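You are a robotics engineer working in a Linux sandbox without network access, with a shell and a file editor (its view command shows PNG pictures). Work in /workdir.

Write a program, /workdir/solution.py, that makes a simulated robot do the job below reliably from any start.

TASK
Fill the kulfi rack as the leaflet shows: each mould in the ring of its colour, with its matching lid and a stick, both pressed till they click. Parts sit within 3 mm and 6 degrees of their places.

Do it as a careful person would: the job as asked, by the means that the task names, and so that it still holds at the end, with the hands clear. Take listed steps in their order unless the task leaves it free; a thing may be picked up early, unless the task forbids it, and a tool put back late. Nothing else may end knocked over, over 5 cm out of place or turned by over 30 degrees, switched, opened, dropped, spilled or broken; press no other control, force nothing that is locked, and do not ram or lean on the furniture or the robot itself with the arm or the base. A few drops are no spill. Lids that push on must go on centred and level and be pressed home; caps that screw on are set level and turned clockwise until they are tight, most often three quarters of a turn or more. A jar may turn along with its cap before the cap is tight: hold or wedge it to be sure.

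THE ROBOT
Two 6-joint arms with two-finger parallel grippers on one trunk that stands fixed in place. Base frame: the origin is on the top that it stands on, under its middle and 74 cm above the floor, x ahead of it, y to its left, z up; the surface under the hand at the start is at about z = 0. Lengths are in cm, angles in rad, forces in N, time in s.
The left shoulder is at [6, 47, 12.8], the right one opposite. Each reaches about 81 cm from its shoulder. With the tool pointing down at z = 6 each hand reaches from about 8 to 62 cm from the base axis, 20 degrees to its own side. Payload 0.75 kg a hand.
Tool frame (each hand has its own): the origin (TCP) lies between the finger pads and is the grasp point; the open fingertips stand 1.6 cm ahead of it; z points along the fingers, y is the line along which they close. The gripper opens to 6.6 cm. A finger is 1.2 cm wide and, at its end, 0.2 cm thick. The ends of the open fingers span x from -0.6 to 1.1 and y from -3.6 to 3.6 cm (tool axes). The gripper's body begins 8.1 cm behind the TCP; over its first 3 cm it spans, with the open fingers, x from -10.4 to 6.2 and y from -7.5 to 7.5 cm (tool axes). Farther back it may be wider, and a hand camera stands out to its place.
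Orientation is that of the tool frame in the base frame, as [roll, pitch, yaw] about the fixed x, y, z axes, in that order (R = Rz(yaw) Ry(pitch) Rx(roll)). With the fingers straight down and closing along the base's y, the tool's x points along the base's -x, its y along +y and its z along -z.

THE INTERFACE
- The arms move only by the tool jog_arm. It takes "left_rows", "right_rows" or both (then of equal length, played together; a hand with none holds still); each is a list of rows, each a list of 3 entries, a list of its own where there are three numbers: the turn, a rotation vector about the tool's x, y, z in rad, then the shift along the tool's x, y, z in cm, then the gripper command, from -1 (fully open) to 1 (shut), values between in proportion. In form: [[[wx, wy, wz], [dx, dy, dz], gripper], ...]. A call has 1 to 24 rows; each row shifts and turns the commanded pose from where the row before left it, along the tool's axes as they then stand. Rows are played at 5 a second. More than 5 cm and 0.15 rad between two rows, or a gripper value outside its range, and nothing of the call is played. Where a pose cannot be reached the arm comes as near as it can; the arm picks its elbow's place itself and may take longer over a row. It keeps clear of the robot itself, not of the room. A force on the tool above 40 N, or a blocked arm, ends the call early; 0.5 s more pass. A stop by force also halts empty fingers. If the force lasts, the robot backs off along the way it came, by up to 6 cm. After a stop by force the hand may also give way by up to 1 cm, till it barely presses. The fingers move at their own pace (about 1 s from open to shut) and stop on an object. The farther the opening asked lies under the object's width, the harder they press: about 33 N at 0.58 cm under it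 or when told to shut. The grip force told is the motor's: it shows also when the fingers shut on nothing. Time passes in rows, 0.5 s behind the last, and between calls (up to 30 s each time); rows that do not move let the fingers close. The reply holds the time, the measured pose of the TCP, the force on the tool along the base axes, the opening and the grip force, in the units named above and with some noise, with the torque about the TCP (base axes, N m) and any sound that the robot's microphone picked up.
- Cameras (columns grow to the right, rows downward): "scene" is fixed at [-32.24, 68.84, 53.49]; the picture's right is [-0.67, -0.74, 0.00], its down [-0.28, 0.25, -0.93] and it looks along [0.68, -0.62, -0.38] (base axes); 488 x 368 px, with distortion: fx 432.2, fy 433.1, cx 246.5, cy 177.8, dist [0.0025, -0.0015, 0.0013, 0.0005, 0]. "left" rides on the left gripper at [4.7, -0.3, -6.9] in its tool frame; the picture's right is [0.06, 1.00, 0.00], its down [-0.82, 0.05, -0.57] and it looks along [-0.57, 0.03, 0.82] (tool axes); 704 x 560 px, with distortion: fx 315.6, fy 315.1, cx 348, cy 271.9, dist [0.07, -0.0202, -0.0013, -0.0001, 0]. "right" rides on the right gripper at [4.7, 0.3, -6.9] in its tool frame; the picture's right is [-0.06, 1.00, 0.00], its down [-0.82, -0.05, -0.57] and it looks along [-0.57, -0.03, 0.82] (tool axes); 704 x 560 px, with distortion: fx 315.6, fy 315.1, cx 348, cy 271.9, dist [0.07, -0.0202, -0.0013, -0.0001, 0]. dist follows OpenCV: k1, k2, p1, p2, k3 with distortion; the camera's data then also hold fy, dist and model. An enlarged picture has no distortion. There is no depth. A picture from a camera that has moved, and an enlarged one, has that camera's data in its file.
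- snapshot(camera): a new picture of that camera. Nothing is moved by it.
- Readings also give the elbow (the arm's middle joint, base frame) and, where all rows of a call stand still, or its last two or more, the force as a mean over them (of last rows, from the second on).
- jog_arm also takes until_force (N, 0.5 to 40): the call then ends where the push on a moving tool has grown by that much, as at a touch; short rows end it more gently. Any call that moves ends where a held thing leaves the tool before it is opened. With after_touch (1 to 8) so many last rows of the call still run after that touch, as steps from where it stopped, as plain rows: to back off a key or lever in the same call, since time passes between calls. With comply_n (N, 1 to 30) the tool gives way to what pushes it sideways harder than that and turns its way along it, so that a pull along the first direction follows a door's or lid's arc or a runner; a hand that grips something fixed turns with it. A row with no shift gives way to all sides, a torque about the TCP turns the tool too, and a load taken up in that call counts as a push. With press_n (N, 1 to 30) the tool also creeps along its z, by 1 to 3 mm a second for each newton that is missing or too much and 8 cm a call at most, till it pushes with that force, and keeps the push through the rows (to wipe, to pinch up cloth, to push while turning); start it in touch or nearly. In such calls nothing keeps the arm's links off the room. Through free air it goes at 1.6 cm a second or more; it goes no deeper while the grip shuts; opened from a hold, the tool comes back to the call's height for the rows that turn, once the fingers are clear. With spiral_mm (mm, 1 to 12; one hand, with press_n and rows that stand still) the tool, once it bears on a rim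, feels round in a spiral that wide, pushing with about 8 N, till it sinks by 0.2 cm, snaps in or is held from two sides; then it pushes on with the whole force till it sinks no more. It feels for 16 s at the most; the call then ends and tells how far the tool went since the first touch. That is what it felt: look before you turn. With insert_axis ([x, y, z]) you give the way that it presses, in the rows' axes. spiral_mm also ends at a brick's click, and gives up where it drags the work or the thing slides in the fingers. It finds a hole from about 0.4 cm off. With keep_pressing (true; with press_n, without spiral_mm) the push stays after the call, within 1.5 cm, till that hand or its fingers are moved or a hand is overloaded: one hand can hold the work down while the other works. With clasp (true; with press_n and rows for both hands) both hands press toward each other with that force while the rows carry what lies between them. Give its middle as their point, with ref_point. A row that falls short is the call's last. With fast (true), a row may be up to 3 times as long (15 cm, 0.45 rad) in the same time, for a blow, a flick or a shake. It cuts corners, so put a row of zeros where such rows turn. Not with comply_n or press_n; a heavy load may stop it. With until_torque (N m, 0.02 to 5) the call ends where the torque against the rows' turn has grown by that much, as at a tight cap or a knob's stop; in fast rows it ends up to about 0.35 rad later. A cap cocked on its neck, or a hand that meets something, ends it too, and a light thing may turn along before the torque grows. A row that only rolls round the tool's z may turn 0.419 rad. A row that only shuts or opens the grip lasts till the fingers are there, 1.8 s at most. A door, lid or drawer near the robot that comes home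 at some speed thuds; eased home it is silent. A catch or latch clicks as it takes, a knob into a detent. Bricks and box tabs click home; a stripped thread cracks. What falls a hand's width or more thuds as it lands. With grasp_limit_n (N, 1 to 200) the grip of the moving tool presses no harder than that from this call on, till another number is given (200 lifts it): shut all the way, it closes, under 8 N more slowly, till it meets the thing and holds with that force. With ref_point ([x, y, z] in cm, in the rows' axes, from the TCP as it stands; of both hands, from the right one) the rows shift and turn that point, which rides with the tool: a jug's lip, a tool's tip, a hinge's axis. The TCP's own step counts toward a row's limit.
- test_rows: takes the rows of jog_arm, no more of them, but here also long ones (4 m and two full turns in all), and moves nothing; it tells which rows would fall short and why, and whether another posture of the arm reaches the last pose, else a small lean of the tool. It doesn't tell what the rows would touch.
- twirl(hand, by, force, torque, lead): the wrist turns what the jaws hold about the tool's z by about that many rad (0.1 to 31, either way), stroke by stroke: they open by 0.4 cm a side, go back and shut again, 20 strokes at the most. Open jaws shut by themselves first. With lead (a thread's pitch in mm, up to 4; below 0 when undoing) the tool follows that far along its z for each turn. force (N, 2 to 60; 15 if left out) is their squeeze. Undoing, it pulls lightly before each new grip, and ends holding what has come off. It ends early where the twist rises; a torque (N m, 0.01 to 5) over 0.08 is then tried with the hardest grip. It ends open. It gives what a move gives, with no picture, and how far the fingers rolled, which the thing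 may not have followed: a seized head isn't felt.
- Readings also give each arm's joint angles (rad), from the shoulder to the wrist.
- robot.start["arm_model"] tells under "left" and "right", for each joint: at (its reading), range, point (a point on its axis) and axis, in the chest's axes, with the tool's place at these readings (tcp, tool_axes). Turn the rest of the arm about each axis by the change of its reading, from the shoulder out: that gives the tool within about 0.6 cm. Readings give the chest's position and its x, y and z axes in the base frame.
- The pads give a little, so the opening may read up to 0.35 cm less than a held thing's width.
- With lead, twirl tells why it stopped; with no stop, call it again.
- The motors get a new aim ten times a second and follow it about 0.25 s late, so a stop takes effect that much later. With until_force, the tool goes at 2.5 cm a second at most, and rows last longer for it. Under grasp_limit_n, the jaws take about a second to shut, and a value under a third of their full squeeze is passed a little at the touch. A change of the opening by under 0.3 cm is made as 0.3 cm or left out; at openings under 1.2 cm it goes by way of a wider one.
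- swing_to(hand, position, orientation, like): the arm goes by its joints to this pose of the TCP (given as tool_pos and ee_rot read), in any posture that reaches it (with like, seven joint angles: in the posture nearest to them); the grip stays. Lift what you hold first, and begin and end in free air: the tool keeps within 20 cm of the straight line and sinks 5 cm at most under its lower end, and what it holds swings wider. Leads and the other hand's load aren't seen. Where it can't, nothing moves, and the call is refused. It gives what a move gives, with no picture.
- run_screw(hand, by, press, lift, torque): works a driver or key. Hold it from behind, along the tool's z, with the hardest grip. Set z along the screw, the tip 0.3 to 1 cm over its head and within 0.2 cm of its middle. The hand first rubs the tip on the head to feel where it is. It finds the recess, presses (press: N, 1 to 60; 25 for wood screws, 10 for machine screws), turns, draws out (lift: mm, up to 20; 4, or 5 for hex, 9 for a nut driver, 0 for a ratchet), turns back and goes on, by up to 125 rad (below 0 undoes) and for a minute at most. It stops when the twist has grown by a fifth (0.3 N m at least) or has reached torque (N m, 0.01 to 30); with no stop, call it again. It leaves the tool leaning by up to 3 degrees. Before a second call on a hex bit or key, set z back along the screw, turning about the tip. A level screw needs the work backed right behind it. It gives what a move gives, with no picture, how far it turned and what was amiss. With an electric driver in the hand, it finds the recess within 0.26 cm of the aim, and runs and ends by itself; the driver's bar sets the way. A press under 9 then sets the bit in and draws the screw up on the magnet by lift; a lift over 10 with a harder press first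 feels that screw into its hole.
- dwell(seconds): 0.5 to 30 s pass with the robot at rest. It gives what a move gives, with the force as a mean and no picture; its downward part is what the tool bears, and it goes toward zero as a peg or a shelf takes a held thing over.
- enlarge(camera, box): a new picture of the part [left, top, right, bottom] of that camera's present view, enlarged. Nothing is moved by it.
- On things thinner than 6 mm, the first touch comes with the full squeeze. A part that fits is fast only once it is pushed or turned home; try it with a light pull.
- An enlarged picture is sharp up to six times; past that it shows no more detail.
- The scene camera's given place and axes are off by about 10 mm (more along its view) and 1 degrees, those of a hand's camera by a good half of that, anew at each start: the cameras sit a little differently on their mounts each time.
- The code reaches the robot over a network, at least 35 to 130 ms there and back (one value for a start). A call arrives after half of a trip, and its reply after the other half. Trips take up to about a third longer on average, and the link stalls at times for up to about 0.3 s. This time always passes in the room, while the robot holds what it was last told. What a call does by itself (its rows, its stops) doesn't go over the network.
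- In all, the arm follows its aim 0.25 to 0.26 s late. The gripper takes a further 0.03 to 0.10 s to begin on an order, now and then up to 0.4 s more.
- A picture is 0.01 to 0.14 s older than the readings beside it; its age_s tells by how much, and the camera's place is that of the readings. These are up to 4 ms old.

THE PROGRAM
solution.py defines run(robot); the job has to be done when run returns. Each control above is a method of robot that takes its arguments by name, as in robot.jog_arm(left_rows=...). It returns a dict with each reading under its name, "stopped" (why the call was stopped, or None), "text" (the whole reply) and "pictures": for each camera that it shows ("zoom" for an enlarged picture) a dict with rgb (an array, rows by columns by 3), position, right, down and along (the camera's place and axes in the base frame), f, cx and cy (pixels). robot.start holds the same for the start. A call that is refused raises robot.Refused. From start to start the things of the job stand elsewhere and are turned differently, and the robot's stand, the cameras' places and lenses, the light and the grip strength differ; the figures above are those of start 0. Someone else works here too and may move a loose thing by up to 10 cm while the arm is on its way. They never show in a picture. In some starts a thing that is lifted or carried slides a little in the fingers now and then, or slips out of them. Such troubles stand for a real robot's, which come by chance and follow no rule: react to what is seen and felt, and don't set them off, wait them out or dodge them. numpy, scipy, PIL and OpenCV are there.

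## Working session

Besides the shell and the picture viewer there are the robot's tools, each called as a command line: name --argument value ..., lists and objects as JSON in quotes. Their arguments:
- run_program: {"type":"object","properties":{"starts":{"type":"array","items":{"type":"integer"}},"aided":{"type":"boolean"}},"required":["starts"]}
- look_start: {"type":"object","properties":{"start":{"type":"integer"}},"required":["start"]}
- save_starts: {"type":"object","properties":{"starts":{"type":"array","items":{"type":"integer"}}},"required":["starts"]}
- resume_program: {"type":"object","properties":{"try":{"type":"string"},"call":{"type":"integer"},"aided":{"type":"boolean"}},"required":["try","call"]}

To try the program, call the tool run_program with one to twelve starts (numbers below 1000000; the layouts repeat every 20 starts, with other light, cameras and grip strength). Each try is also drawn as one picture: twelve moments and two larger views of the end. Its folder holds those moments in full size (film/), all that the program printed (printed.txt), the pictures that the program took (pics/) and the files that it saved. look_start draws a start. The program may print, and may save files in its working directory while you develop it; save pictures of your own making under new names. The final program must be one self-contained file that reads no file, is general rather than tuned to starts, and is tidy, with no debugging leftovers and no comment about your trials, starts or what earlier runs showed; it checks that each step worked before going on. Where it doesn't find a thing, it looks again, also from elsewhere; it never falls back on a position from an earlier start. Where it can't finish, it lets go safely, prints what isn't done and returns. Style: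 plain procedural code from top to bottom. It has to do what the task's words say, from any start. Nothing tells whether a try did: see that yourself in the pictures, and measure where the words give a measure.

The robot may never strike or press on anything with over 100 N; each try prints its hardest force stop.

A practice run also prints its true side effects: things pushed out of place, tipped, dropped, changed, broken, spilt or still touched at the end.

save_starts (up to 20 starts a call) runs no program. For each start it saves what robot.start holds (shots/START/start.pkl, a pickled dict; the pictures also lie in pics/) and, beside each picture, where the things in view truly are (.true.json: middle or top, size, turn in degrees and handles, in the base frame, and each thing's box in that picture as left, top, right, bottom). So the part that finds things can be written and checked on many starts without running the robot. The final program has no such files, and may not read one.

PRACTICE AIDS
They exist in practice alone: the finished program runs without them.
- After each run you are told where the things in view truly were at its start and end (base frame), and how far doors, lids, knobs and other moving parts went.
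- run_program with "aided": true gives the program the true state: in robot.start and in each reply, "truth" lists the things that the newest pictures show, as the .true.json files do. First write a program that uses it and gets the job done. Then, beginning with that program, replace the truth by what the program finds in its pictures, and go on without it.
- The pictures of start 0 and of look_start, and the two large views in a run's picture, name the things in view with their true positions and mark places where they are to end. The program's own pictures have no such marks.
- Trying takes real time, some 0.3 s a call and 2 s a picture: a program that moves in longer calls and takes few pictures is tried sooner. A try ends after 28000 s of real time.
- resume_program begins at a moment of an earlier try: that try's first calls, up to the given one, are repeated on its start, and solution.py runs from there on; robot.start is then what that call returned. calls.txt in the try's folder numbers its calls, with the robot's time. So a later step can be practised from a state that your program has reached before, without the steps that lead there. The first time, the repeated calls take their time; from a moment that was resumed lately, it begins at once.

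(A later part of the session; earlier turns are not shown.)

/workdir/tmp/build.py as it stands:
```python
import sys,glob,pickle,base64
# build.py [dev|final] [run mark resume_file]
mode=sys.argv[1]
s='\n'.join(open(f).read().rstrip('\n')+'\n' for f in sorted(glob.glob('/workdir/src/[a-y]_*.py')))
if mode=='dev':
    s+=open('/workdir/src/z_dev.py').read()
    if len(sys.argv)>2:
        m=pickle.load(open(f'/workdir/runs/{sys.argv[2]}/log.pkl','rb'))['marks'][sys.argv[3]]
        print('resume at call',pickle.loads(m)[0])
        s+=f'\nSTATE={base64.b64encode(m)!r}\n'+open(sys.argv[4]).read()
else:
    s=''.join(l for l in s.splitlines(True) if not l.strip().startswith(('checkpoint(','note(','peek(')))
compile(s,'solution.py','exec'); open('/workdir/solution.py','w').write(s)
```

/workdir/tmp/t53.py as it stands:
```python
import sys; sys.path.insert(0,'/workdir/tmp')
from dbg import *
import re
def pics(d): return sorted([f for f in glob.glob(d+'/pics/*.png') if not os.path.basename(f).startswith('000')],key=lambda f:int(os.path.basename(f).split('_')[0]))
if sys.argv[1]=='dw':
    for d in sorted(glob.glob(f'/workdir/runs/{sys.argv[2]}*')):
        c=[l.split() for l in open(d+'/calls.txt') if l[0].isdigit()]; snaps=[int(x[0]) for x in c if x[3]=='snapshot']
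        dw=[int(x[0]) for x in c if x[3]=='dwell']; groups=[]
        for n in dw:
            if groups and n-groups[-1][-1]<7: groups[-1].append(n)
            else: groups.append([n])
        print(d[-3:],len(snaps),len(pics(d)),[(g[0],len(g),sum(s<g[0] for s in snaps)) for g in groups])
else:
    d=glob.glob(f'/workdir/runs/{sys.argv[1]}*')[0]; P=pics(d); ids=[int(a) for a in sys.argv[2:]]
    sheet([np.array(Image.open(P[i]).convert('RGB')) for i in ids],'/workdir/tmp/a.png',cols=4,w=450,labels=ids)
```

run_program --starts '[310,311,312,313,314,315,316,317,318,319]'

```text
start 310: the program ran to its end; ended at 843 s after 793 calls; force stops 0; side effects: none; picture: runs/029_start310/film.png
truly, at the start (base frame, cm): kulfi rack middle [29.0, 10.8, 2.8], turned 39.0 degrees; pink kulfi mould middle [24.5, 31.0, 5.3], turned -90.0 degrees; yellow kulfi mould middle [37.5, 41.5, 5.3], turned -90.0 degrees; green kulfi mould middle [41.5, 31.0, 5.3], turned -90.0 degrees; orange kulfi mould middle [33.0, 31.0, 5.3], turned -90.0 degrees; blue kulfi mould middle [28.5, 41.5, 5.3], turned -90.0 degrees; pink mould lid middle [37.6, -15.6, 1.2], turned -85.0 degrees; kulfi stick middle [24.1, -23.7, 4.9], turned -85.0 degrees; yellow mould lid middle [23.7, -10.4, 1.2], turned -85.0 degrees; kulfi stick middle [28.9, -23.3, 4.9], turned -85.0 degrees; green mould lid middle [28.6, -16.4, 1.2], turned -85.0 degrees; kulfi stick middle [33.7, -22.8, 4.9], turned -85.0 degrees; orange mould lid middle [41.3, -8.8, 1.2], turned -85.0 degrees; kulfi stick middle [38.5, -22.4, 4.9], turned -85.0 degrees; blue mould lid middle [32.5, -9.6, 1.2], turned -85.0 degrees; kulfi stick middle [43.3, -22.0, 4.9], turned -85.0 degrees
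truly, at the end (base frame, cm): kulfi rack middle [29.0, 10.8, 2.8], turned 39.0 degrees; pink kulfi mould middle [20.9, 8.6, 5.8], turned -112.0 degrees; yellow kulfi mould middle [27.0, 13.3, 5.8], turned -138.0 degrees; green kulfi mould middle [32.8, 18.2, 5.8], turned -117.0 degrees; orange kulfi mould middle [28.0, 5.7, 5.8], turned -123.0 degrees; blue kulfi mould middle [34.1, 10.6, 5.8], turned -129.0 degrees; pink mould lid middle [20.9, 8.6, 10.5], turned 74.0 degrees; kulfi stick middle [32.8, 18.2, 11.2], turned -48.0 degrees; yellow mould lid middle [27.0, 13.3, 10.5], turned -70.0 degrees; kulfi stick middle [34.1, 10.6, 11.2], turned -71.0 degrees; green mould lid middle [32.8, 18.2, 10.5], turned -61.0 degrees; kulfi stick middle [27.0, 13.3, 11.2], turned -62.0 degrees; orange mould lid middle [28.0, 5.7, 10.5], turned -63.0 degrees; kulfi stick middle [20.9, 8.6, 11.2], turned -53.0 degrees; blue mould lid middle [34.1, 10.6, 10.5], turned -64.0 degrees; kulfi stick middle [28.0, 5.7, 11.2], turned -33.0 degrees
The rack is filled, and all lids and sticks have clicked.

start 311: the program ran to its end; ended at 359 s after 314 calls; force stops 0; side effects: none; picture: runs/029_start311/film.png
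truly, at the start (base frame, cm): kulfi rack middle [29.4, 9.5, 2.8], turned 140.0 degrees; pink kulfi mould middle [24.5, 31.0, 5.3], turned -90.0 degrees; yellow kulfi mould middle [37.5, 41.5, 5.3], turned -90.0 degrees; green kulfi mould middle [41.5, 31.0, 5.3], turned -90.0 degrees; orange kulfi mould middle [33.0, 31.0, 5.3], turned -90.0 degrees; blue kulfi mould middle [28.5, 41.5, 5.3], turned -90.0 degrees; pink mould lid middle [39.3, -16.4, 1.2], turned -86.0 degrees; kulfi stick middle [25.6, -24.2, 4.9], turned -86.0 degrees; yellow mould lid middle [25.6, -10.9, 1.2], turned -86.0 degrees; kulfi stick middle [30.4, -23.9, 4.9], turned -86.0 degrees; green mould lid middle [30.3, -17.0, 1.2], turned -86.0 degrees; kulfi stick middle [35.2, -23.6, 4.9], turned -86.0 degrees; orange mould lid middle [43.1, -9.8, 1.2], turned -86.0 degrees; kulfi stick middle [40.0, -23.3, 4.9], turned -86.0 degrees; blue mould lid middle [34.4, -10.3, 1.2], turned -86.0 degrees; kulfi stick middle [44.8, -23.0, 4.9], turned -86.0 degrees
truly, at the end (base frame, cm): kulfi rack middle [29.4, 9.5, 2.8], turned 140.0 degrees; pink kulfi mould middle [33.1, 2.2, 5.8], turned -105.0 degrees; yellow kulfi mould middle [27.2, 7.0, 5.8], turned -140.0 degrees; green kulfi mould middle [21.4, 12.0, 5.8], turned -132.0 degrees; orange kulfi mould middle [39.4, 23.3, 2.7], turned 4.0 degrees; blue kulfi mould middle [28.5, 41.5, 5.3], turned -90.0 degrees; pink mould lid middle [39.3, -16.4, 1.2], turned -86.0 degrees; kulfi stick middle [25.6, -24.2, 4.9], turned -86.0 degrees; yellow mould lid middle [25.6, -10.9, 1.2], turned -86.0 degrees; kulfi stick middle [30.4, -23.9, 4.9], turned -86.0 degrees; green mould lid middle [30.3, -17.0, 1.2], turned -86.0 degrees; kulfi stick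 middle [35.2, -23.6, 4.9], turned -86.0 degrees; orange mould lid middle [43.1, -9.8, 1.2], turned -86.0 degrees; blue mould lid middle [34.4, -10.3, 1.2], turned -86.0 degrees; teal t-shirt middle [36.1, -45.2, 3.2], its own corners (two of the hem, then the upper outer ends) [[36.5, -53.1, 0.1], [35.7, -45.9, 0.1], [45.9, -40.3, 0.1], [28.4, -50.7, 0.1]], the middle of its top edge [38.3, -36.8, 0.5], 20% lying open; steel mould tray middle [33.0, 36.5, 0.7], turned -90.0 degrees
Stopped: no mould for the orange ring was found.
Not done: orange ring: no mould; blue ring: no mould; pink ring: no lid; yellow ring: no lid; green ring: no lid; orange ring: no lid; blue ring: no lid; pink ring: no stick; yellow ring: no stick; green ring: no stick; orange ring: no stick; blue ring: no stick

start 312: the program ran to its end; ended at 960 s after 910 calls; force stops 0; side effects: none; picture: runs/029_start312/film.png
truly, at the start (base frame, cm): kulfi rack middle [37.4, 10.8, 2.8], turned -42.0 degrees; pink kulfi mould middle [24.5, 31.0, 5.3], turned -90.0 degrees; yellow kulfi mould middle [37.5, 41.5, 5.3], turned -90.0 degrees; green kulfi mould middle [41.5, 31.0, 5.3], turned -90.0 degrees; orange kulfi mould middle [33.0, 31.0, 5.3], turned -90.0 degrees; blue kulfi mould middle [28.5, 41.5, 5.3], turned -90.0 degrees; pink mould lid middle [38.4, -16.2, 1.2], turned -90.0 degrees; kulfi stick middle [24.3, -23.1, 4.9], turned -90.0 degrees; yellow mould lid middle [25.1, -9.8, 1.2], turned -90.0 degrees; kulfi stick middle [29.1, -23.1, 4.9], turned -90.0 degrees; green mould lid middle [29.4, -16.2, 1.2], turned -90.0 degrees; kulfi stick middle [33.9, -23.1, 4.9], turned -90.0 degrees; orange mould lid middle [42.7, -9.9, 1.2], turned -90.0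 degrees; kulfi stick middle [38.7, -23.1, 4.9], turned -90.0 degrees; blue mould lid middle [33.9, -9.8, 1.2], turned -90.0 degrees; kulfi stick middle [43.5, -23.2, 4.9], turned -90.0 degrees
truly, at the end (base frame, cm): kulfi rack middle [37.4, 10.8, 2.8], turned -42.0 degrees; pink kulfi mould middle [33.9, 18.3, 5.8], turned -96.0 degrees; yellow kulfi mould middle [39.7, 13.2, 5.8], turned -126.0 degrees; green kulfi mould middle [45.3, 8.2, 5.8], turned -114.0 degrees; orange kulfi mould middle [32.3, 10.8, 5.8], turned -117.0 degrees; blue kulfi mould middle [38.0, 5.8, 5.8], turned -130.0 degrees; pink mould lid middle [33.9, 18.3, 10.5], turned -177.0 degrees; kulfi stick middle [33.9, 18.3, 11.2], turned -78.0 degrees; yellow mould lid middle [39.7, 13.2, 10.5], turned -82.0 degrees; kulfi stick middle [39.7, 13.2, 11.2], turned -63.0 degrees; green mould lid middle [45.3, 8.2, 10.5], turned -45.0 degrees; kulfi stick middle [45.3, 8.2, 11.2], turned -68.0 degrees; orange mould lid middle [32.3, 10.8, 10.5], turned -36.0 degrees; kulfi stick middle [32.3, 10.8, 11.2], turned -67.0 degrees; blue mould lid middle [38.0, 5.8, 10.5], turned -45.0 degrees; kulfi stick middle [38.0, 5.8, 11.2], turned -69.0 degrees
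The rack is filled, and all lids and sticks have clicked.

start 313: the program ran to its end; ended at 785 s after 765 calls; force stops 0; side effects: none; picture: runs/029_start313/film.png
truly, at the start (base frame, cm): kulfi rack middle [28.5, 9.1, 2.8], turned -30.0 degrees; pink kulfi mould middle [23.5, 32.1, 5.3], turned -99.0 degrees; yellow kulfi mould middle [38.0, 40.4, 5.3], turned -99.0 degrees; green kulfi mould middle [40.3, 29.4, 5.3], turned -99.0 degrees; orange kulfi mould middle [31.9, 30.7, 5.3], turned -99.0 degrees; blue kulfi mould middle [29.1, 41.8, 5.3], turned -99.0 degrees; pink mould lid middle [38.3, -15.5, 1.2], turned -87.0 degrees; kulfi stick middle [24.6, -23.2, 4.9], turned -87.0 degrees; yellow mould lid middle [24.6, -9.9, 1.2], turned -87.0 degrees; kulfi stick middle [29.4, -22.9, 4.9], turned -87.0 degrees; green mould lid middle [29.3, -16.0, 1.2], turned -87.0 degrees; kulfi stick middle [34.2, -22.7, 4.9], turned -87.0 degrees; orange mould lid middle [42.2, -8.9, 1.2], turned -87.0 degrees; kulfi stick middle [39.0, -22.4, 4.9], turned -87.0 degrees; blue mould lid middle [33.4, -9.4, 1.2], turned -87.0 degrees; kulfi stick middle [43.8, -22.1, 4.9], turned -87.0 degrees
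truly, at the end (base frame, cm): kulfi rack middle [28.5, 9.1, 2.8], turned -30.0 degrees; pink kulfi mould middle [23.6, 15.8, 5.8], turned -112.0 degrees; yellow kulfi mould middle [30.0, 12.0, 5.8], turned -139.0 degrees; green kulfi mould middle [36.7, 8.3, 5.8], turned -123.0 degrees; orange kulfi mould middle [23.5, 8.1, 5.8], turned -130.0 degrees; blue kulfi mould middle [30.1, 4.3, 5.8], turned -144.0 degrees; pink mould lid middle [23.6, 15.8, 10.5], turned 32.0 degrees; kulfi stick middle [23.6, 15.8, 11.2], turned -92.0 degrees; yellow mould lid middle [30.0, 12.0, 10.5], turned -92.0 degrees; kulfi stick middle [30.0, 12.0, 11.2], turned -69.0 degrees; green mould lid middle [36.7, 8.3, 10.5], turned 61.0 degrees; kulfi stick middle [36.7, 8.3, 11.2], turned -67.0 degrees; orange mould lid middle [23.5, 8.1, 10.5], turned -61.0 degrees; kulfi stick middle [23.5, 8.1, 11.2], turned -52.0 degrees; blue mould lid middle [30.1, 4.3, 10.5], turned -105.0 degrees; kulfi stick middle [30.1, 4.3, 11.2], turned -56.0 degrees
The rack is filled, and all lids and sticks have clicked.

start 314: the program ran to its end; ended at 833 s after 818 calls; force stops 0; side effects: none; picture: runs/029_start314/film.png
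truly, at the start (base frame, cm): kulfi rack middle [33.8, 8.0, 2.8], turned 58.0 degrees; pink kulfi mould middle [24.5, 31.0, 5.3], turned -90.0 degrees; yellow kulfi mould middle [37.5, 41.5, 5.3], turned -90.0 degrees; green kulfi mould middle [41.5, 31.0, 5.3], turned -90.0 degrees; orange kulfi mould middle [33.0, 31.0, 5.3], turned -90.0 degrees; blue kulfi mould middle [28.5, 41.5, 5.3], turned -90.0 degrees; pink mould lid middle [37.3, -18.9, 1.2], turned -92.0 degrees; kulfi stick middle [23.0, -25.4, 4.9], turned -92.0 degrees; yellow mould lid middle [24.2, -12.2, 1.2], turned -92.0 degrees; kulfi stick middle [27.8, -25.6, 4.9], turned -92.0 degrees; green mould lid middle [28.3, -18.7, 1.2], turned -92.0 degrees; kulfi stick middle [32.6, -25.7, 4.9], turned -92.0 degrees; orange mould lid middle [41.7, -12.7, 1.2], turned -92.0 degrees; kulfi stick middle [37.4, -25.8, 4.9], turned -92.0 degrees; blue mould lid middle [32.9, -12.4, 1.2], turned -92.0 degrees; kulfi stick middle [42.2, -26.0, 4.9], turned -92.0 degrees
truly, at the end (base frame, cm): kulfi rack middle [33.8, 8.0, 2.8], turned 58.0 degrees; pink kulfi mould middle [26.9, 3.3, 5.8], turned -113.0 degrees; yellow kulfi mould middle [31.0, 9.8, 5.8], turned -136.0 degrees; green kulfi mould middle [35.1, 16.2, 5.8], turned -113.0 degrees; orange kulfi mould middle [34.6, 3.1, 5.8], turned -115.0 degrees; blue kulfi mould middle [38.5, 9.4, 5.8], turned -124.0 degrees; pink mould lid middle [26.9, 3.3, 10.5], turned 57.0 degrees; kulfi stick middle [35.1, 16.2, 11.2], turned -51.0 degrees; yellow mould lid middle [31.0, 9.8, 10.5], turned -98.0 degrees; kulfi stick middle [38.5, 9.4, 11.2], turned -99.0 degrees; green mould lid middle [35.1, 16.2, 10.5], turned -26.0 degrees; kulfi stick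 middle [31.0, 9.8, 11.2], turned -73.0 degrees; orange mould lid middle [34.6, 3.1, 10.5], turned -67.0 degrees; kulfi stick middle [34.6, 3.1, 11.2], turned -73.0 degrees; blue mould lid middle [38.5, 9.4, 10.5], turned -86.0 degrees; kulfi stick middle [26.9, 3.3, 11.2], turned -58.0 degrees
The rack is filled, and all lids and sticks have clicked.

start 315: the program ran to its end; ended at 731 s after 709 calls; force stops 0; side effects: none; picture: runs/029_start315/film.png
truly, at the start (base frame, cm): kulfi rack middle [33.2, 8.1, 2.8], turned 150.0 degrees; pink kulfi mould middle [25.5, 30.9, 5.3], turned -96.0 degrees; yellow kulfi mould middle [39.5, 40.0, 5.3], turned -96.0 degrees; green kulfi mould middle [42.5, 29.2, 5.3], turned -96.0 degrees; orange kulfi mould middle [34.0, 30.0, 5.3], turned -96.0 degrees; blue kulfi mould middle [30.5, 40.9, 5.3], turned -96.0 degrees; pink mould lid middle [37.5, -18.1, 1.2], turned -90.0 degrees; kulfi stick middle [23.4, -25.0, 4.9], turned -90.0 degrees; yellow mould lid middle [24.2, -11.7, 1.2], turned -90.0 degrees; kulfi stick middle [28.2, -25.0, 4.9], turned -90.0 degrees; green mould lid middle [28.5, -18.1, 1.2], turned -90.0 degrees; kulfi stick middle [33.0, -25.0, 4.9], turned -90.0 degrees; orange mould lid middle [41.8, -11.7, 1.2], turned -90.0 degrees; kulfi stick middle [37.8, -25.0, 4.9], turned -90.0 degrees; blue mould lid middle [33.0, -11.7, 1.2], turned -90.0 degrees; kulfi stick middle [42.6, -25.0, 4.9], turned -90.0 degrees
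truly, at the end (base frame, cm): kulfi rack middle [33.2, 8.1, 2.8], turned 150.0 degrees; pink kulfi mould middle [38.1, 1.4, 5.8], turned -113.0 degrees; yellow kulfi mould middle [31.6, 5.2, 5.8], turned -143.0 degrees; green kulfi mould middle [24.9, 9.0, 5.8], turned -134.0 degrees; orange kulfi mould middle [38.1, 9.1, 5.8], turned -118.0 degrees; blue kulfi mould middle [31.5, 12.9, 5.8], turned -136.0 degrees; pink mould lid middle [38.1, 1.4, 10.5], turned 42.0 degrees; kulfi stick middle [31.5, 12.9, 11.2], turned -75.0 degrees; yellow mould lid middle [31.6, 5.2, 10.5], turned -88.0 degrees; kulfi stick middle [38.1, 9.1, 11.2], turned -96.0 degrees; green mould lid middle [24.9, 9.0, 10.5], turned 74.0 degrees; kulfi stick middle [24.9, 9.0, 11.2], turned -52.0 degrees; orange mould lid middle [38.1, 9.1, 10.5], turned -50.0 degrees; kulfi stick middle [38.1, 1.4, 11.2], turned -69.0 degrees; blue mould lid middle [31.5, 12.9, 10.5], turned -88.0 degrees; kulfi stick middle [31.6, 5.2, 11.2], turned -58.0 degrees
The rack is filled, and all lids and sticks have clicked.

start 316: the program ran to its end; ended at 820 s after 753 calls; force stops 0; side effects: none; picture: runs/029_start316/film.png
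truly, at the start (base frame, cm): kulfi rack middle [30.5, 9.8, 2.8], turned 115.0 degrees; pink kulfi mould middle [24.5, 31.0, 5.3], turned -90.0 degrees; yellow kulfi mould middle [37.5, 41.5, 5.3], turned -90.0 degrees; green kulfi mould middle [41.5, 31.0, 5.3], turned -90.0 degrees; orange kulfi mould middle [33.0, 31.0, 5.3], turned -90.0 degrees; blue kulfi mould middle [28.5, 41.5, 5.3], turned -90.0 degrees; pink mould lid middle [37.0, -17.7, 1.2], turned -90.0 degrees; kulfi stick middle [22.9, -24.6, 4.9], turned -90.0 degrees; yellow mould lid middle [23.6, -11.3, 1.2], turned -90.0 degrees; kulfi stick middle [27.7, -24.6, 4.9], turned -90.0 degrees; green mould lid middle [28.0, -17.7, 1.2], turned -90.0 degrees; kulfi stick middle [32.5, -24.6, 4.9], turned -90.0 degrees; orange mould lid middle [41.2, -11.2, 1.2], turned -90.0 degrees; kulfi stick middle [37.3, -24.6, 4.9], turned -90.0 degrees; blue mould lid middle [32.4, -11.3, 1.2], turned -90.0 degrees; kulfi stick middle [42.1, -24.5, 4.9], turned -90.0 degrees
truly, at the end (base frame, cm): kulfi rack middle [30.5, 9.7, 2.8], turned 115.0 degrees; pink kulfi mould middle [30.7, 1.5, 5.8], turned -110.0 degrees; yellow kulfi mould middle [27.5, 8.3, 5.8], turned -138.0 degrees; green kulfi mould middle [24.4, 15.3, 5.8], turned -125.0 degrees; orange kulfi mould middle [35.1, 7.8, 5.8], turned -106.0 degrees; blue kulfi mould middle [31.9, 14.5, 5.8], turned -126.0 degrees; pink mould lid middle [30.7, 1.5, 10.5], turned 48.0 degrees; kulfi stick middle [31.9, 14.5, 11.2], turned -102.0 degrees; yellow mould lid middle [27.5, 8.3, 10.5], turned -103.0 degrees; kulfi stick middle [24.4, 15.3, 11.2], turned -25.0 degrees; green mould lid middle [24.4, 15.3, 10.5], turned 55.0 degrees; kulfi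 stick middle [35.1, 7.8, 11.2], turned -61.0 degrees; orange mould lid middle [35.1, 7.8, 10.5], turned -51.0 degrees; kulfi stick middle [27.5, 8.3, 11.2], turned -59.0 degrees; blue mould lid middle [31.9, 14.5, 10.5], turned -36.0 degrees; kulfi stick middle [30.7, 1.5, 11.2], turned -36.0 degrees
The rack is filled, and all lids and sticks have clicked.

start 317: the program ran to its end; ended at 774 s after 738 calls; force stops 0; side effects: none; picture: runs/029_start317/film.png
truly, at the start (base frame, cm): kulfi rack middle [26.8, 10.9, 2.8], turned 177.0 degrees; pink kulfi mould middle [24.6, 37.0, 5.3], turned -100.0 degrees; yellow kulfi mould middle [39.2, 45.1, 5.3], turned -100.0 degrees; green kulfi mould middle [41.4, 34.1, 5.3], turned -100.0 degrees; orange kulfi mould middle [33.0, 35.5, 5.3], turned -100.0 degrees; blue kulfi mould middle [30.4, 46.6, 5.3], turned -100.0 degrees; pink mould lid middle [37.4, -12.8, 1.2], turned -95.0 degrees; kulfi stick middle [22.7, -18.3, 4.9], turned -95.0 degrees; yellow mould lid middle [24.8, -5.1, 1.2], turned -95.0 degrees; kulfi stick middle [27.5, -18.7, 4.9], turned -95.0 degrees; green mould lid middle [28.5, -11.9, 1.2], turned -95.0 degrees; kulfi stick middle [32.3, -19.2, 4.9], turned -95.0 degrees; orange mould lid middle [42.3, -6.8, 1.2], turned -95.0 degrees; kulfi stick middle [37.1, -19.7, 4.9], turned -95.0 degrees; blue mould lid middle [33.6, -6.0, 1.2], turned -95.0 degrees; kulfi stick middle [41.9, -20.1, 4.9], turned -95.0 degrees
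truly, at the end (base frame, cm): kulfi rack middle [26.8, 10.9, 2.8], turned 177.0 degrees; pink kulfi mould middle [34.2, 7.4, 5.8], turned -127.0 degrees; yellow kulfi mould middle [26.5, 7.6, 5.8], turned -165.0 degrees; green kulfi mould middle [19.0, 7.9, 5.8], turned -149.0 degrees; orange kulfi mould middle [30.7, 14.1, 5.8], turned -130.0 degrees; blue kulfi mould middle [23.1, 14.3, 5.8], turned -163.0 degrees; pink mould lid middle [34.2, 7.4, 10.5], turned 54.0 degrees; kulfi stick middle [30.7, 14.1, 11.2], turned -68.0 degrees; yellow mould lid middle [26.5, 7.6, 10.5], turned -78.0 degrees; kulfi stick middle [23.1, 14.3, 11.2], turned -86.0 degrees; green mould lid middle [19.0, 7.9, 10.5], turned 63.0 degrees; kulfi stick middle [34.2, 7.4, 11.2], turned -79.0 degrees; orange mould lid middle [30.7, 14.1, 10.5], turned -112.0 degrees; kulfi stick middle [26.5, 7.6, 11.2], turned -68.0 degrees; blue mould lid middle [23.1, 14.3, 10.5], turned -66.0 degrees; kulfi stick middle [19.0, 7.9, 11.2], turned -59.0 degrees
The rack is filled, and all lids and sticks have clicked.

start 318: the program ran to its end; ended at 796 s after 740 calls; force stops 0; side effects: none; picture: runs/029_start318/film.png
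truly, at the start (base frame, cm): kulfi rack middle [25.5, 11.0, 2.8], turned -170.0 degrees; pink kulfi mould middle [23.1, 31.1, 5.3], turned -94.0 degrees; yellow kulfi mould middle [36.9, 40.6, 5.3], turned -94.0 degrees; green kulfi mould middle [40.1, 29.9, 5.3], turned -94.0 degrees; orange kulfi mould middle [31.6, 30.5, 5.3], turned -94.0 degrees; blue kulfi mould middle [27.9, 41.3, 5.3], turned -94.0 degrees; pink mould lid middle [38.4, -17.7, 1.2], turned -95.0 degrees; kulfi stick middle [23.7, -23.4, 4.9], turned -95.0 degrees; yellow mould lid middle [25.6, -10.2, 1.2], turned -95.0 degrees; kulfi stick middle [28.5, -23.8, 4.9], turned -95.0 degrees; green mould lid middle [29.4, -16.9, 1.2], turned -95.0 degrees; kulfi stick middle [33.3, -24.2, 4.9], turned -95.0 degrees; orange mould lid middle [43.2, -11.7, 1.2], turned -95.0 degrees; kulfi stick middle [38.1, -24.6, 4.9], turned -95.0 degrees; blue mould lid middle [34.4, -10.9, 1.2], turned -95.0 degrees; kulfi stick middle [42.9, -25.0, 4.9], turned -95.0 degrees
truly, at the end (base frame, cm): kulfi rack middle [25.5, 11.0, 2.8], turned -170.0 degrees; pink kulfi mould middle [33.6, 9.1, 5.8], turned -102.0 degrees; yellow kulfi mould middle [26.0, 7.7, 5.8], turned -143.0 degrees; green kulfi mould middle [18.7, 6.4, 5.8], turned -137.0 degrees; orange kulfi mould middle [28.6, 14.9, 5.8], turned -114.0 degrees; blue kulfi mould middle [21.3, 13.7, 5.8], turned -143.0 degrees; pink mould lid middle [33.6, 9.1, 10.5], turned 54.0 degrees; kulfi stick middle [28.6, 14.9, 11.2], turned -56.0 degrees; yellow mould lid middle [26.0, 7.7, 10.5], turned -116.0 degrees; kulfi stick middle [33.6, 9.1, 11.2], turned -73.0 degrees; green mould lid middle [18.7, 6.4, 10.5], turned 67.0 degrees; kulfi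 stick middle [21.3, 13.7, 11.2], turned -59.0 degrees; orange mould lid middle [28.6, 14.9, 10.5], turned -40.0 degrees; kulfi stick middle [26.0, 7.7, 11.2], turned -61.0 degrees; blue mould lid middle [21.3, 13.7, 10.5], turned -38.0 degrees; kulfi stick middle [18.7, 6.4, 11.2], turned -47.0 degrees
The rack is filled, and all lids and sticks have clicked.

start 319: the program ran to its end; ended at 751 s after 713 calls; force stops 0; side effects: none; picture: runs/029_start319/film.png
truly, at the start (base frame, cm): kulfi rack middle [21.6, 9.8, 2.8], turned 14.0 degrees; pink kulfi mould middle [19.7, 30.7, 5.3], turned -102.0 degrees; yellow kulfi mould middle [34.6, 38.3, 5.3], turned -102.0 degrees; green kulfi mould middle [36.4, 27.2, 5.3], turned -102.0 degrees; orange kulfi mould middle [28.1, 29.0, 5.3], turned -102.0 degrees; blue kulfi mould middle [25.8, 40.1, 5.3], turned -102.0 degrees; pink mould lid middle [33.7, -18.9, 1.2], turned -91.0 degrees; kulfi stick middle [19.5, -25.6, 4.9], turned -91.0 degrees; yellow mould lid middle [20.6, -12.3, 1.2], turned -91.0 degrees; kulfi stick middle [24.3, -25.7, 4.9], turned -91.0 degrees; green mould lid middle [24.7, -18.8, 1.2], turned -91.0 degrees; kulfi stick middle [29.1, -25.7, 4.9], turned -91.0 degrees; orange mould lid middle [38.2, -12.6, 1.2], turned -91.0 degrees; kulfi stick middle [33.9, -25.8, 4.9], turned -91.0 degrees; blue mould lid middle [29.4, -12.5, 1.2], turned -91.0 degrees; kulfi stick middle [38.7, -25.9, 4.9], turned -91.0 degrees
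truly, at the end (base frame, cm): kulfi rack middle [21.6, 9.8, 2.8], turned 14.0 degrees; pink kulfi mould middle [13.4, 11.1, 5.8], turned -127.0 degrees; yellow kulfi mould middle [20.7, 13.0, 5.8], turned -148.0 degrees; green kulfi mould middle [28.2, 14.9, 5.8], turned -123.0 degrees; orange kulfi mould middle [18.6, 5.6, 5.8], turned -133.0 degrees; blue kulfi mould middle [26.0, 7.6, 5.8], turned -142.0 degrees; pink mould lid middle [13.4, 11.1, 10.5], turned 84.0 degrees; kulfi stick middle [28.2, 14.9, 11.2], turned -84.0 degrees; yellow mould lid middle [20.7, 13.0, 10.5], turned -86.0 degrees; kulfi stick middle [20.7, 13.0, 11.2], turned -61.0 degrees; green mould lid middle [28.2, 14.9, 10.5], turned 23.0 degrees; kulfi stick middle [13.4, 11.1, 11.2], turned -54.0 degrees; orange mould lid middle [18.6, 5.6, 10.5], turned 156.0 degrees; kulfi stick middle [26.0, 7.6, 11.2], turned -72.0 degrees; blue mould lid middle [26.0, 7.6, 10.5], turned -79.0 degrees; kulfi stick middle [18.6, 5.6, 11.2], turned -58.0 degrees
The rack is filled, and all lids and sticks have clicked.
```

```bash
cd /workdir; python3 tmp/t53.py dw 029 | cut -c1-250; python3 - <<'E'
c=[l.split() for l in open('/workdir/runs/029_start311/calls.txt') if l[0].isdigit()]
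k=0;out=''
for x in c:
    if x[3]=='snapshot': 
        if 8<=k<=50: out+=f' [{k}@{x[0]}]'
        k+=1
    elif 8<k<=50: out+=x[3][0]
print(out)
E
```

```text
310 166 166 [(5, 14, 0)]
311 90 90 [(5, 15, 0), (64, 1, 18), (180, 44, 46)]
312 190 190 [(5, 14, 0)]
313 163 163 [(5, 14, 0), (377, 2, 92)]
314 169 169 [(5, 11, 0)]
315 159 159 [(5, 14, 0)]
316 163 163 [(5, 11, 0), (147, 1, 38)]
317 162 162 [(5, 13, 0), (124, 1, 32)]
318 157 157 [(5, 12, 0)]
319 156 156 [(5, 11, 0)]
 [8@30]jd [9@33]jjd [10@37]jd [11@40]jd [12@43]jd [13@46]jd [14@49]jj [15@52]j [16@54]jj [17@57]jjjjjjd [18@65]jj [19@68]j [20@70]j [21@72]jjjjjjj [22@80]j [23@82]jjj [24@86]jjj [25@90]jjjjjj [26@97]jjj [27@101]jjj [28@105]jjjj [29@110]jjjjj [30@116]j [31@118]jj [32@121]jj [33@124]jjjjjj [34@131]jjj [35@135]j [36@137]jjj [37@141]jjjjj [38@147]j [39@149]jjjj [40@154]jjj [41@158]jjjjjj [42@165]jjj [43@169]j [44@171]j [45@173]jjjjjjd [46@181]jd [47@184]jd [48@187]jd [49@190]jd [50@193]
```

```bash
cd /workdir; python3 tmp/t53.py 029_start311 17 18 42 43 44 45 46 47 48 49 50 51;  grep -E "^17[0-9] |^18[0-2] " runs/029_start311/calls.txt
```

```text
170 182.5 s jog_arm
171 182.5 s snapshot
172 183.7 s jog_arm
173 183.7 s snapshot
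174 184.5 s jog_arm
175 185.9 s jog_arm
176 187.9 s jog_arm
177 189.6 s jog_arm
178 191.0 s jog_arm
179 192.6 s jog_arm
180 193.6 s dwell
181 193.7 s snapshot
182 195.9 s jog_arm
```

View /workdir/tmp/a.png

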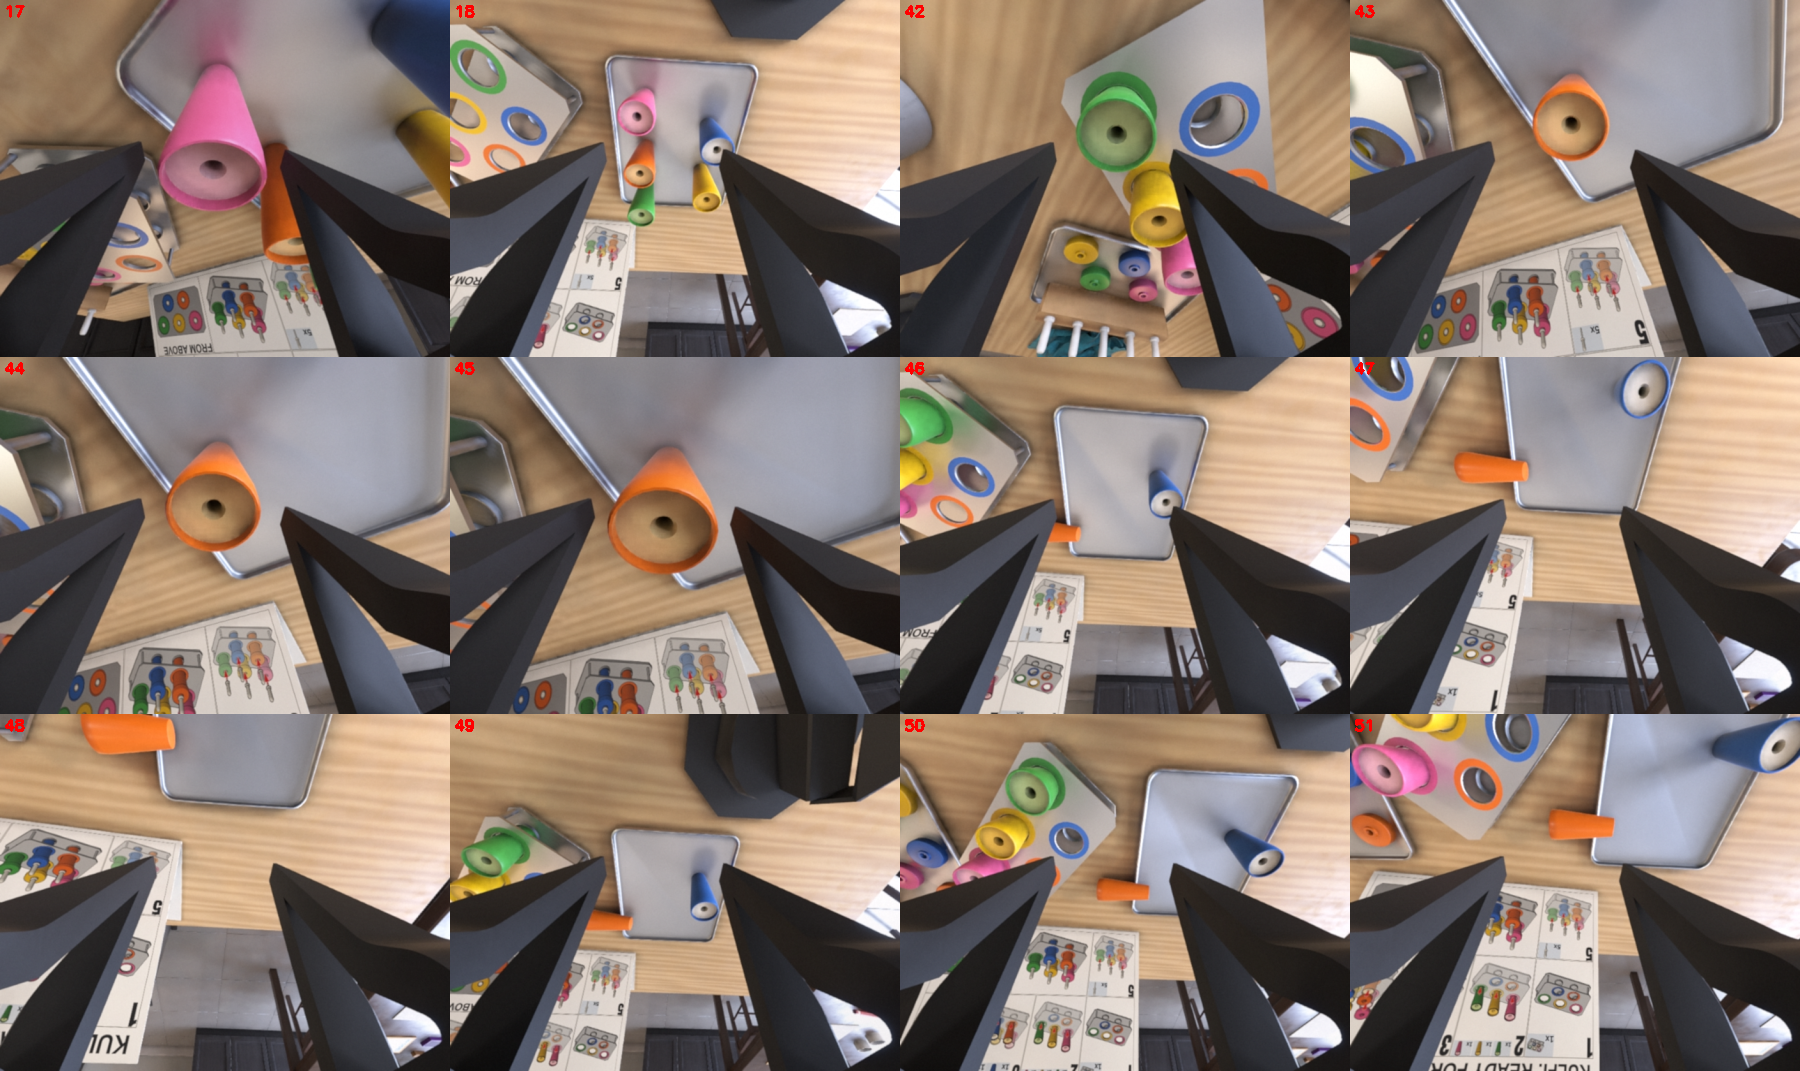

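```bash
cd /workdir; python3 tmp/build.py dev; python3 - <<'E'
for r,a,b in (('029_start316',34,42),('029_start317',28,36),('029_start313',86,96)):
    c=[l.split() for l in open(f'/workdir/runs/{r}/calls.txt') if l[0].isdigit()]
    k=0;out=''
    for x in c:
        if x[3]=='snapshot': 
            if a<=k<=b: out+=f' [{k}@{x[0]}]'
            k+=1
        elif a<k<=b: out+=x[3][0]
    print(r,out)
E
python3 tmp/n.py 023_start105 50 175 2>/dev/null | grep -n -B6 -A6 "let_go'\]" | grep -A8 -B3 "'lift'" | cut -c1-200 | head -40
```

```text
029_start316  [34@127]jjj [35@131]j [36@133]jjjj [37@138]jjjjjjjjd [38@148]jj [39@151]j [40@153]jjjj [41@158]jjjjjj [42@165]
029_start317  [28@107]jjj [29@111]j [30@113]jjj [31@117]jjjjjjd [32@125]jj [33@128]jjj [34@132]jjj [35@136]jjjjj [36@142]
029_start313  [86@352]j [87@354]jj [88@357]jjjjjjjjj [89@367]jjj [90@371]jj [91@374]jjd [92@378]jd [93@381]jj [94@384]j [95@386]j [96@388]
1-50 l 4 [23.67 29.15 15.88] [-1.  1. -2.] 0.0 stopped in row 4 (le  ['step_to', 'lift']
2:51 l 2 [23.69 29.14 15.89] [ 1. -2.  1.] 5.47   ['set_fingers', 'let_go']
3-52 l 4 [22.91 30.11 20.66] [ 0. -1. -3.] 5.47   ['step_to', 'withdraw'] RESULT put in mould pink False
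4-53 l 8 [20.94 34.04 26.93] [-2.  3. -4.] 5.47   ['travel', 'go_to']
5-54 dwell
6-55 snap ['look_from', 'survey'] mould_[23.48 29.07 10.23][-0.  0.]:0.80
7-56 l 8 [23.75 28.93 23.6 ] [ 2. -4.  3.] 6.57   ['travel', 'go_to']
8-57 l 4 [22.81 29.9  14.42] [0. 1. 3.] 6.57   ['step_to', 'close_in']
--
```

run_program --starts '[311,316,317]' --aided true

```text
start 311: the program ran to its end; ended at 760 s after 713 calls; force stops 0; side effects: none; picture: runs/030_start311/film.png
truly, at the start (base frame, cm): kulfi rack middle [29.4, 9.5, 2.8], turned 140.0 degrees; pink kulfi mould middle [24.5, 31.0, 5.3], turned -90.0 degrees; yellow kulfi mould middle [37.5, 41.5, 5.3], turned -90.0 degrees; green kulfi mould middle [41.5, 31.0, 5.3], turned -90.0 degrees; orange kulfi mould middle [33.0, 31.0, 5.3], turned -90.0 degrees; blue kulfi mould middle [28.5, 41.5, 5.3], turned -90.0 degrees; pink mould lid middle [39.3, -16.4, 1.2], turned -86.0 degrees; kulfi stick middle [25.6, -24.2, 4.9], turned -86.0 degrees; yellow mould lid middle [25.6, -10.9, 1.2], turned -86.0 degrees; kulfi stick middle [30.4, -23.9, 4.9], turned -86.0 degrees; green mould lid middle [30.3, -17.0, 1.2], turned -86.0 degrees; kulfi stick middle [35.2, -23.6, 4.9], turned -86.0 degrees; orange mould lid middle [43.1, -9.8, 1.2], turned -86.0 degrees; kulfi stick middle [40.0, -23.3, 4.9], turned -86.0 degrees; blue mould lid middle [34.4, -10.3, 1.2], turned -86.0 degrees; kulfi stick middle [44.8, -23.0, 4.9], turned -86.0 degrees
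truly, at the end (base frame, cm): kulfi rack middle [29.4, 9.5, 2.8], turned 140.0 degrees; pink kulfi mould middle [33.1, 2.2, 5.8], turned -107.0 degrees; yellow kulfi mould middle [27.2, 6.9, 5.8], turned -141.0 degrees; green kulfi mould middle [21.4, 11.9, 5.8], turned -137.0 degrees; orange kulfi mould middle [34.5, 9.6, 5.8], turned -111.0 degrees; blue kulfi mould middle [28.6, 14.5, 5.8], turned -131.0 degrees; pink mould lid middle [33.1, 2.2, 10.5], turned 52.0 degrees; kulfi stick middle [28.6, 14.5, 11.2], turned -68.0 degrees; yellow mould lid middle [27.2, 6.9, 10.5], turned -78.0 degrees; kulfi stick middle [34.5, 9.6, 11.2], turned -73.0 degrees; green mould lid middle [21.4, 11.9, 10.5], turned 60.0 degrees; kulfi stick middle [21.4, 11.9, 11.2], turned -36.0 degrees; orange mould lid middle [34.5, 9.6, 10.5], turned -56.0 degrees; kulfi stick middle [27.2, 6.9, 11.2], turned -51.0 degrees; blue mould lid middle [28.6, 14.5, 10.5], turned -106.0 degrees; teal t-shirt middle [36.1, -45.2, 3.2], its own corners (two of the hem, then the upper outer ends) [[36.5, -53.1, 0.1], [35.7, -45.9, 0.1], [45.9, -40.3, 0.1], [28.4, -50.7, 0.1]], the middle of its top edge [38.3, -36.8, 0.5], 20% lying open
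The rack is filled, and all lids and sticks have clicked.
cpu 97 calls 713

start 316: the program ran to its end; ended at 803 s after 724 calls; force stops 0; side effects: none; picture: runs/030_start316/film.png
truly, at the start (base frame, cm): kulfi rack middle [30.5, 9.8, 2.8], turned 115.0 degrees; pink kulfi mould middle [24.5, 31.0, 5.3], turned -90.0 degrees; yellow kulfi mould middle [37.5, 41.5, 5.3], turned -90.0 degrees; green kulfi mould middle [41.5, 31.0, 5.3], turned -90.0 degrees; orange kulfi mould middle [33.0, 31.0, 5.3], turned -90.0 degrees; blue kulfi mould middle [28.5, 41.5, 5.3], turned -90.0 degrees; pink mould lid middle [37.0, -17.7, 1.2], turned -90.0 degrees; kulfi stick middle [22.9, -24.6, 4.9], turned -90.0 degrees; yellow mould lid middle [23.6, -11.3, 1.2], turned -90.0 degrees; kulfi stick middle [27.7, -24.6, 4.9], turned -90.0 degrees; green mould lid middle [28.0, -17.7, 1.2], turned -90.0 degrees; kulfi stick middle [32.5, -24.6, 4.9], turned -90.0 degrees; orange mould lid middle [41.2, -11.2, 1.2], turned -90.0 degrees; kulfi stick middle [37.3, -24.6, 4.9], turned -90.0 degrees; blue mould lid middle [32.4, -11.3, 1.2], turned -90.0 degrees; kulfi stick middle [42.1, -24.5, 4.9], turned -90.0 degrees
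truly, at the end (base frame, cm): kulfi rack middle [30.5, 9.7, 2.8], turned 115.0 degrees; pink kulfi mould middle [30.6, 1.5, 5.8], turned -109.0 degrees; yellow kulfi mould middle [27.5, 8.4, 5.8], turned -139.0 degrees; green kulfi mould middle [24.3, 15.3, 5.8], turned -127.0 degrees; orange kulfi mould middle [35.1, 7.6, 5.8], turned -106.0 degrees; blue kulfi mould middle [31.9, 14.6, 5.8], turned -124.0 degrees; pink mould lid middle [30.6, 1.5, 10.5], turned 60.0 degrees; kulfi stick middle [31.9, 14.6, 11.2], turned -89.0 degrees; yellow mould lid middle [27.5, 8.4, 10.5], turned -99.0 degrees; kulfi stick middle [24.3, 15.3, 11.2], turned -86.0 degrees; green mould lid middle [24.3, 15.3, 10.5], turned 55.0 degrees; kulfi stick middle [35.1, 7.6, 11.2], turned -66.0 degrees; orange mould lid middle [35.1, 7.6, 10.5], turned -53.0 degrees; kulfi stick middle [27.5, 8.4, 11.2], turned -52.0 degrees; blue mould lid middle [31.9, 14.6, 10.5], turned -36.0 degrees; kulfi stick middle [30.6, 1.5, 11.2], turned -55.0 degrees
STOP 143 stopped in row 4 (left hand): the held thing left the tool; the commanded pose is now the measured one ['step_to:249', 'lift:1064', 'take:1108', 'put_in:1290']
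145 RESULT put in mould orange False
The rack is filled, and all lids and sticks have clicked.
cpu 90 calls 724

start 317: the program ran to its end; ended at 335 s after 311 calls; force stops 0; side effects: none; picture: runs/030_start317/film.png
truly, at the start (base frame, cm): kulfi rack middle [26.8, 10.9, 2.8], turned 177.0 degrees; pink kulfi mould middle [24.6, 37.0, 5.3], turned -100.0 degrees; yellow kulfi mould middle [39.2, 45.1, 5.3], turned -100.0 degrees; green kulfi mould middle [41.4, 34.1, 5.3], turned -100.0 degrees; orange kulfi mould middle [33.0, 35.5, 5.3], turned -100.0 degrees; blue kulfi mould middle [30.4, 46.6, 5.3], turned -100.0 degrees; pink mould lid middle [37.4, -12.8, 1.2], turned -95.0 degrees; kulfi stick middle [22.7, -18.3, 4.9], turned -95.0 degrees; yellow mould lid middle [24.8, -5.1, 1.2], turned -95.0 degrees; kulfi stick middle [27.5, -18.7, 4.9], turned -95.0 degrees; green mould lid middle [28.5, -11.9, 1.2], turned -95.0 degrees; kulfi stick middle [32.3, -19.2, 4.9], turned -95.0 degrees; orange mould lid middle [42.3, -6.8, 1.2], turned -95.0 degrees; kulfi stick middle [37.1, -19.7, 4.9], turned -95.0 degrees; blue mould lid middle [33.6, -6.0, 1.2], turned -95.0 degrees; kulfi stick middle [41.9, -20.1, 4.9], turned -95.0 degrees
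truly, at the end (base frame, cm): kulfi rack middle [26.8, 10.9, 2.8], turned 177.0 degrees; pink kulfi mould middle [34.2, 7.2, 5.8], turned -127.0 degrees; yellow kulfi mould middle [26.6, 7.7, 5.8], turned -160.0 degrees; green kulfi mould middle [19.1, 8.0, 5.8], turned -150.0 degrees; orange kulfi mould middle [30.7, 14.1, 5.8], turned -130.0 degrees; blue kulfi mould middle [37.9, 54.8, 2.6], turned -30.0 degrees; pink mould lid middle [37.4, -12.8, 1.2], turned -95.0 degrees; kulfi stick middle [22.7, -18.3, 4.9], turned -95.0 degrees; kulfi stick middle [27.5, -18.7, 4.9], turned -95.0 degrees; green mould lid middle [28.5, -11.9, 1.2], turned -95.0 degrees; kulfi stick middle [32.3, -19.2, 4.9], turned -95.0 degrees; orange mould lid middle [42.3, -6.8, 1.2], turned -95.0 degrees; blue mould lid middle [33.6, -6.0, 1.2], turned -95.0 degrees; kulfi stick middle [41.9, -20.1, 4.9], turned -95.0 degrees; teal t-shirt middle [36.1, -40.2, 3.2], its own corners (two of the hem, then the upper outer ends) [[36.5, -48.1, 0.1], [35.7, -40.9, 0.1], [45.9, -35.3, 0.1], [28.4, -45.7, 0.1]], the middle of its top edge [38.3, -31.8, 0.5], 20% lying open; steel mould tray middle [33.9, 40.9, 0.7], turned -100.0 degrees
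STOP 173 stopped in row 3 (left hand): the held thing left the tool; the commanded pose is now the measured one ['travel:229', 'lift:1066', 'take:1108', 'put_in:1290']
175 RESULT put in mould blue False
Stopped: no mould for the blue ring was found.
Not done: blue ring: no mould; pink ring: no lid; yellow ring: no lid; green ring: no lid; orange ring: no lid; blue ring: no lid; pink ring: no stick; yellow ring: no stick; green ring: no stick; orange ring: no stick; blue ring: no stick
cpu 39 calls 311
```

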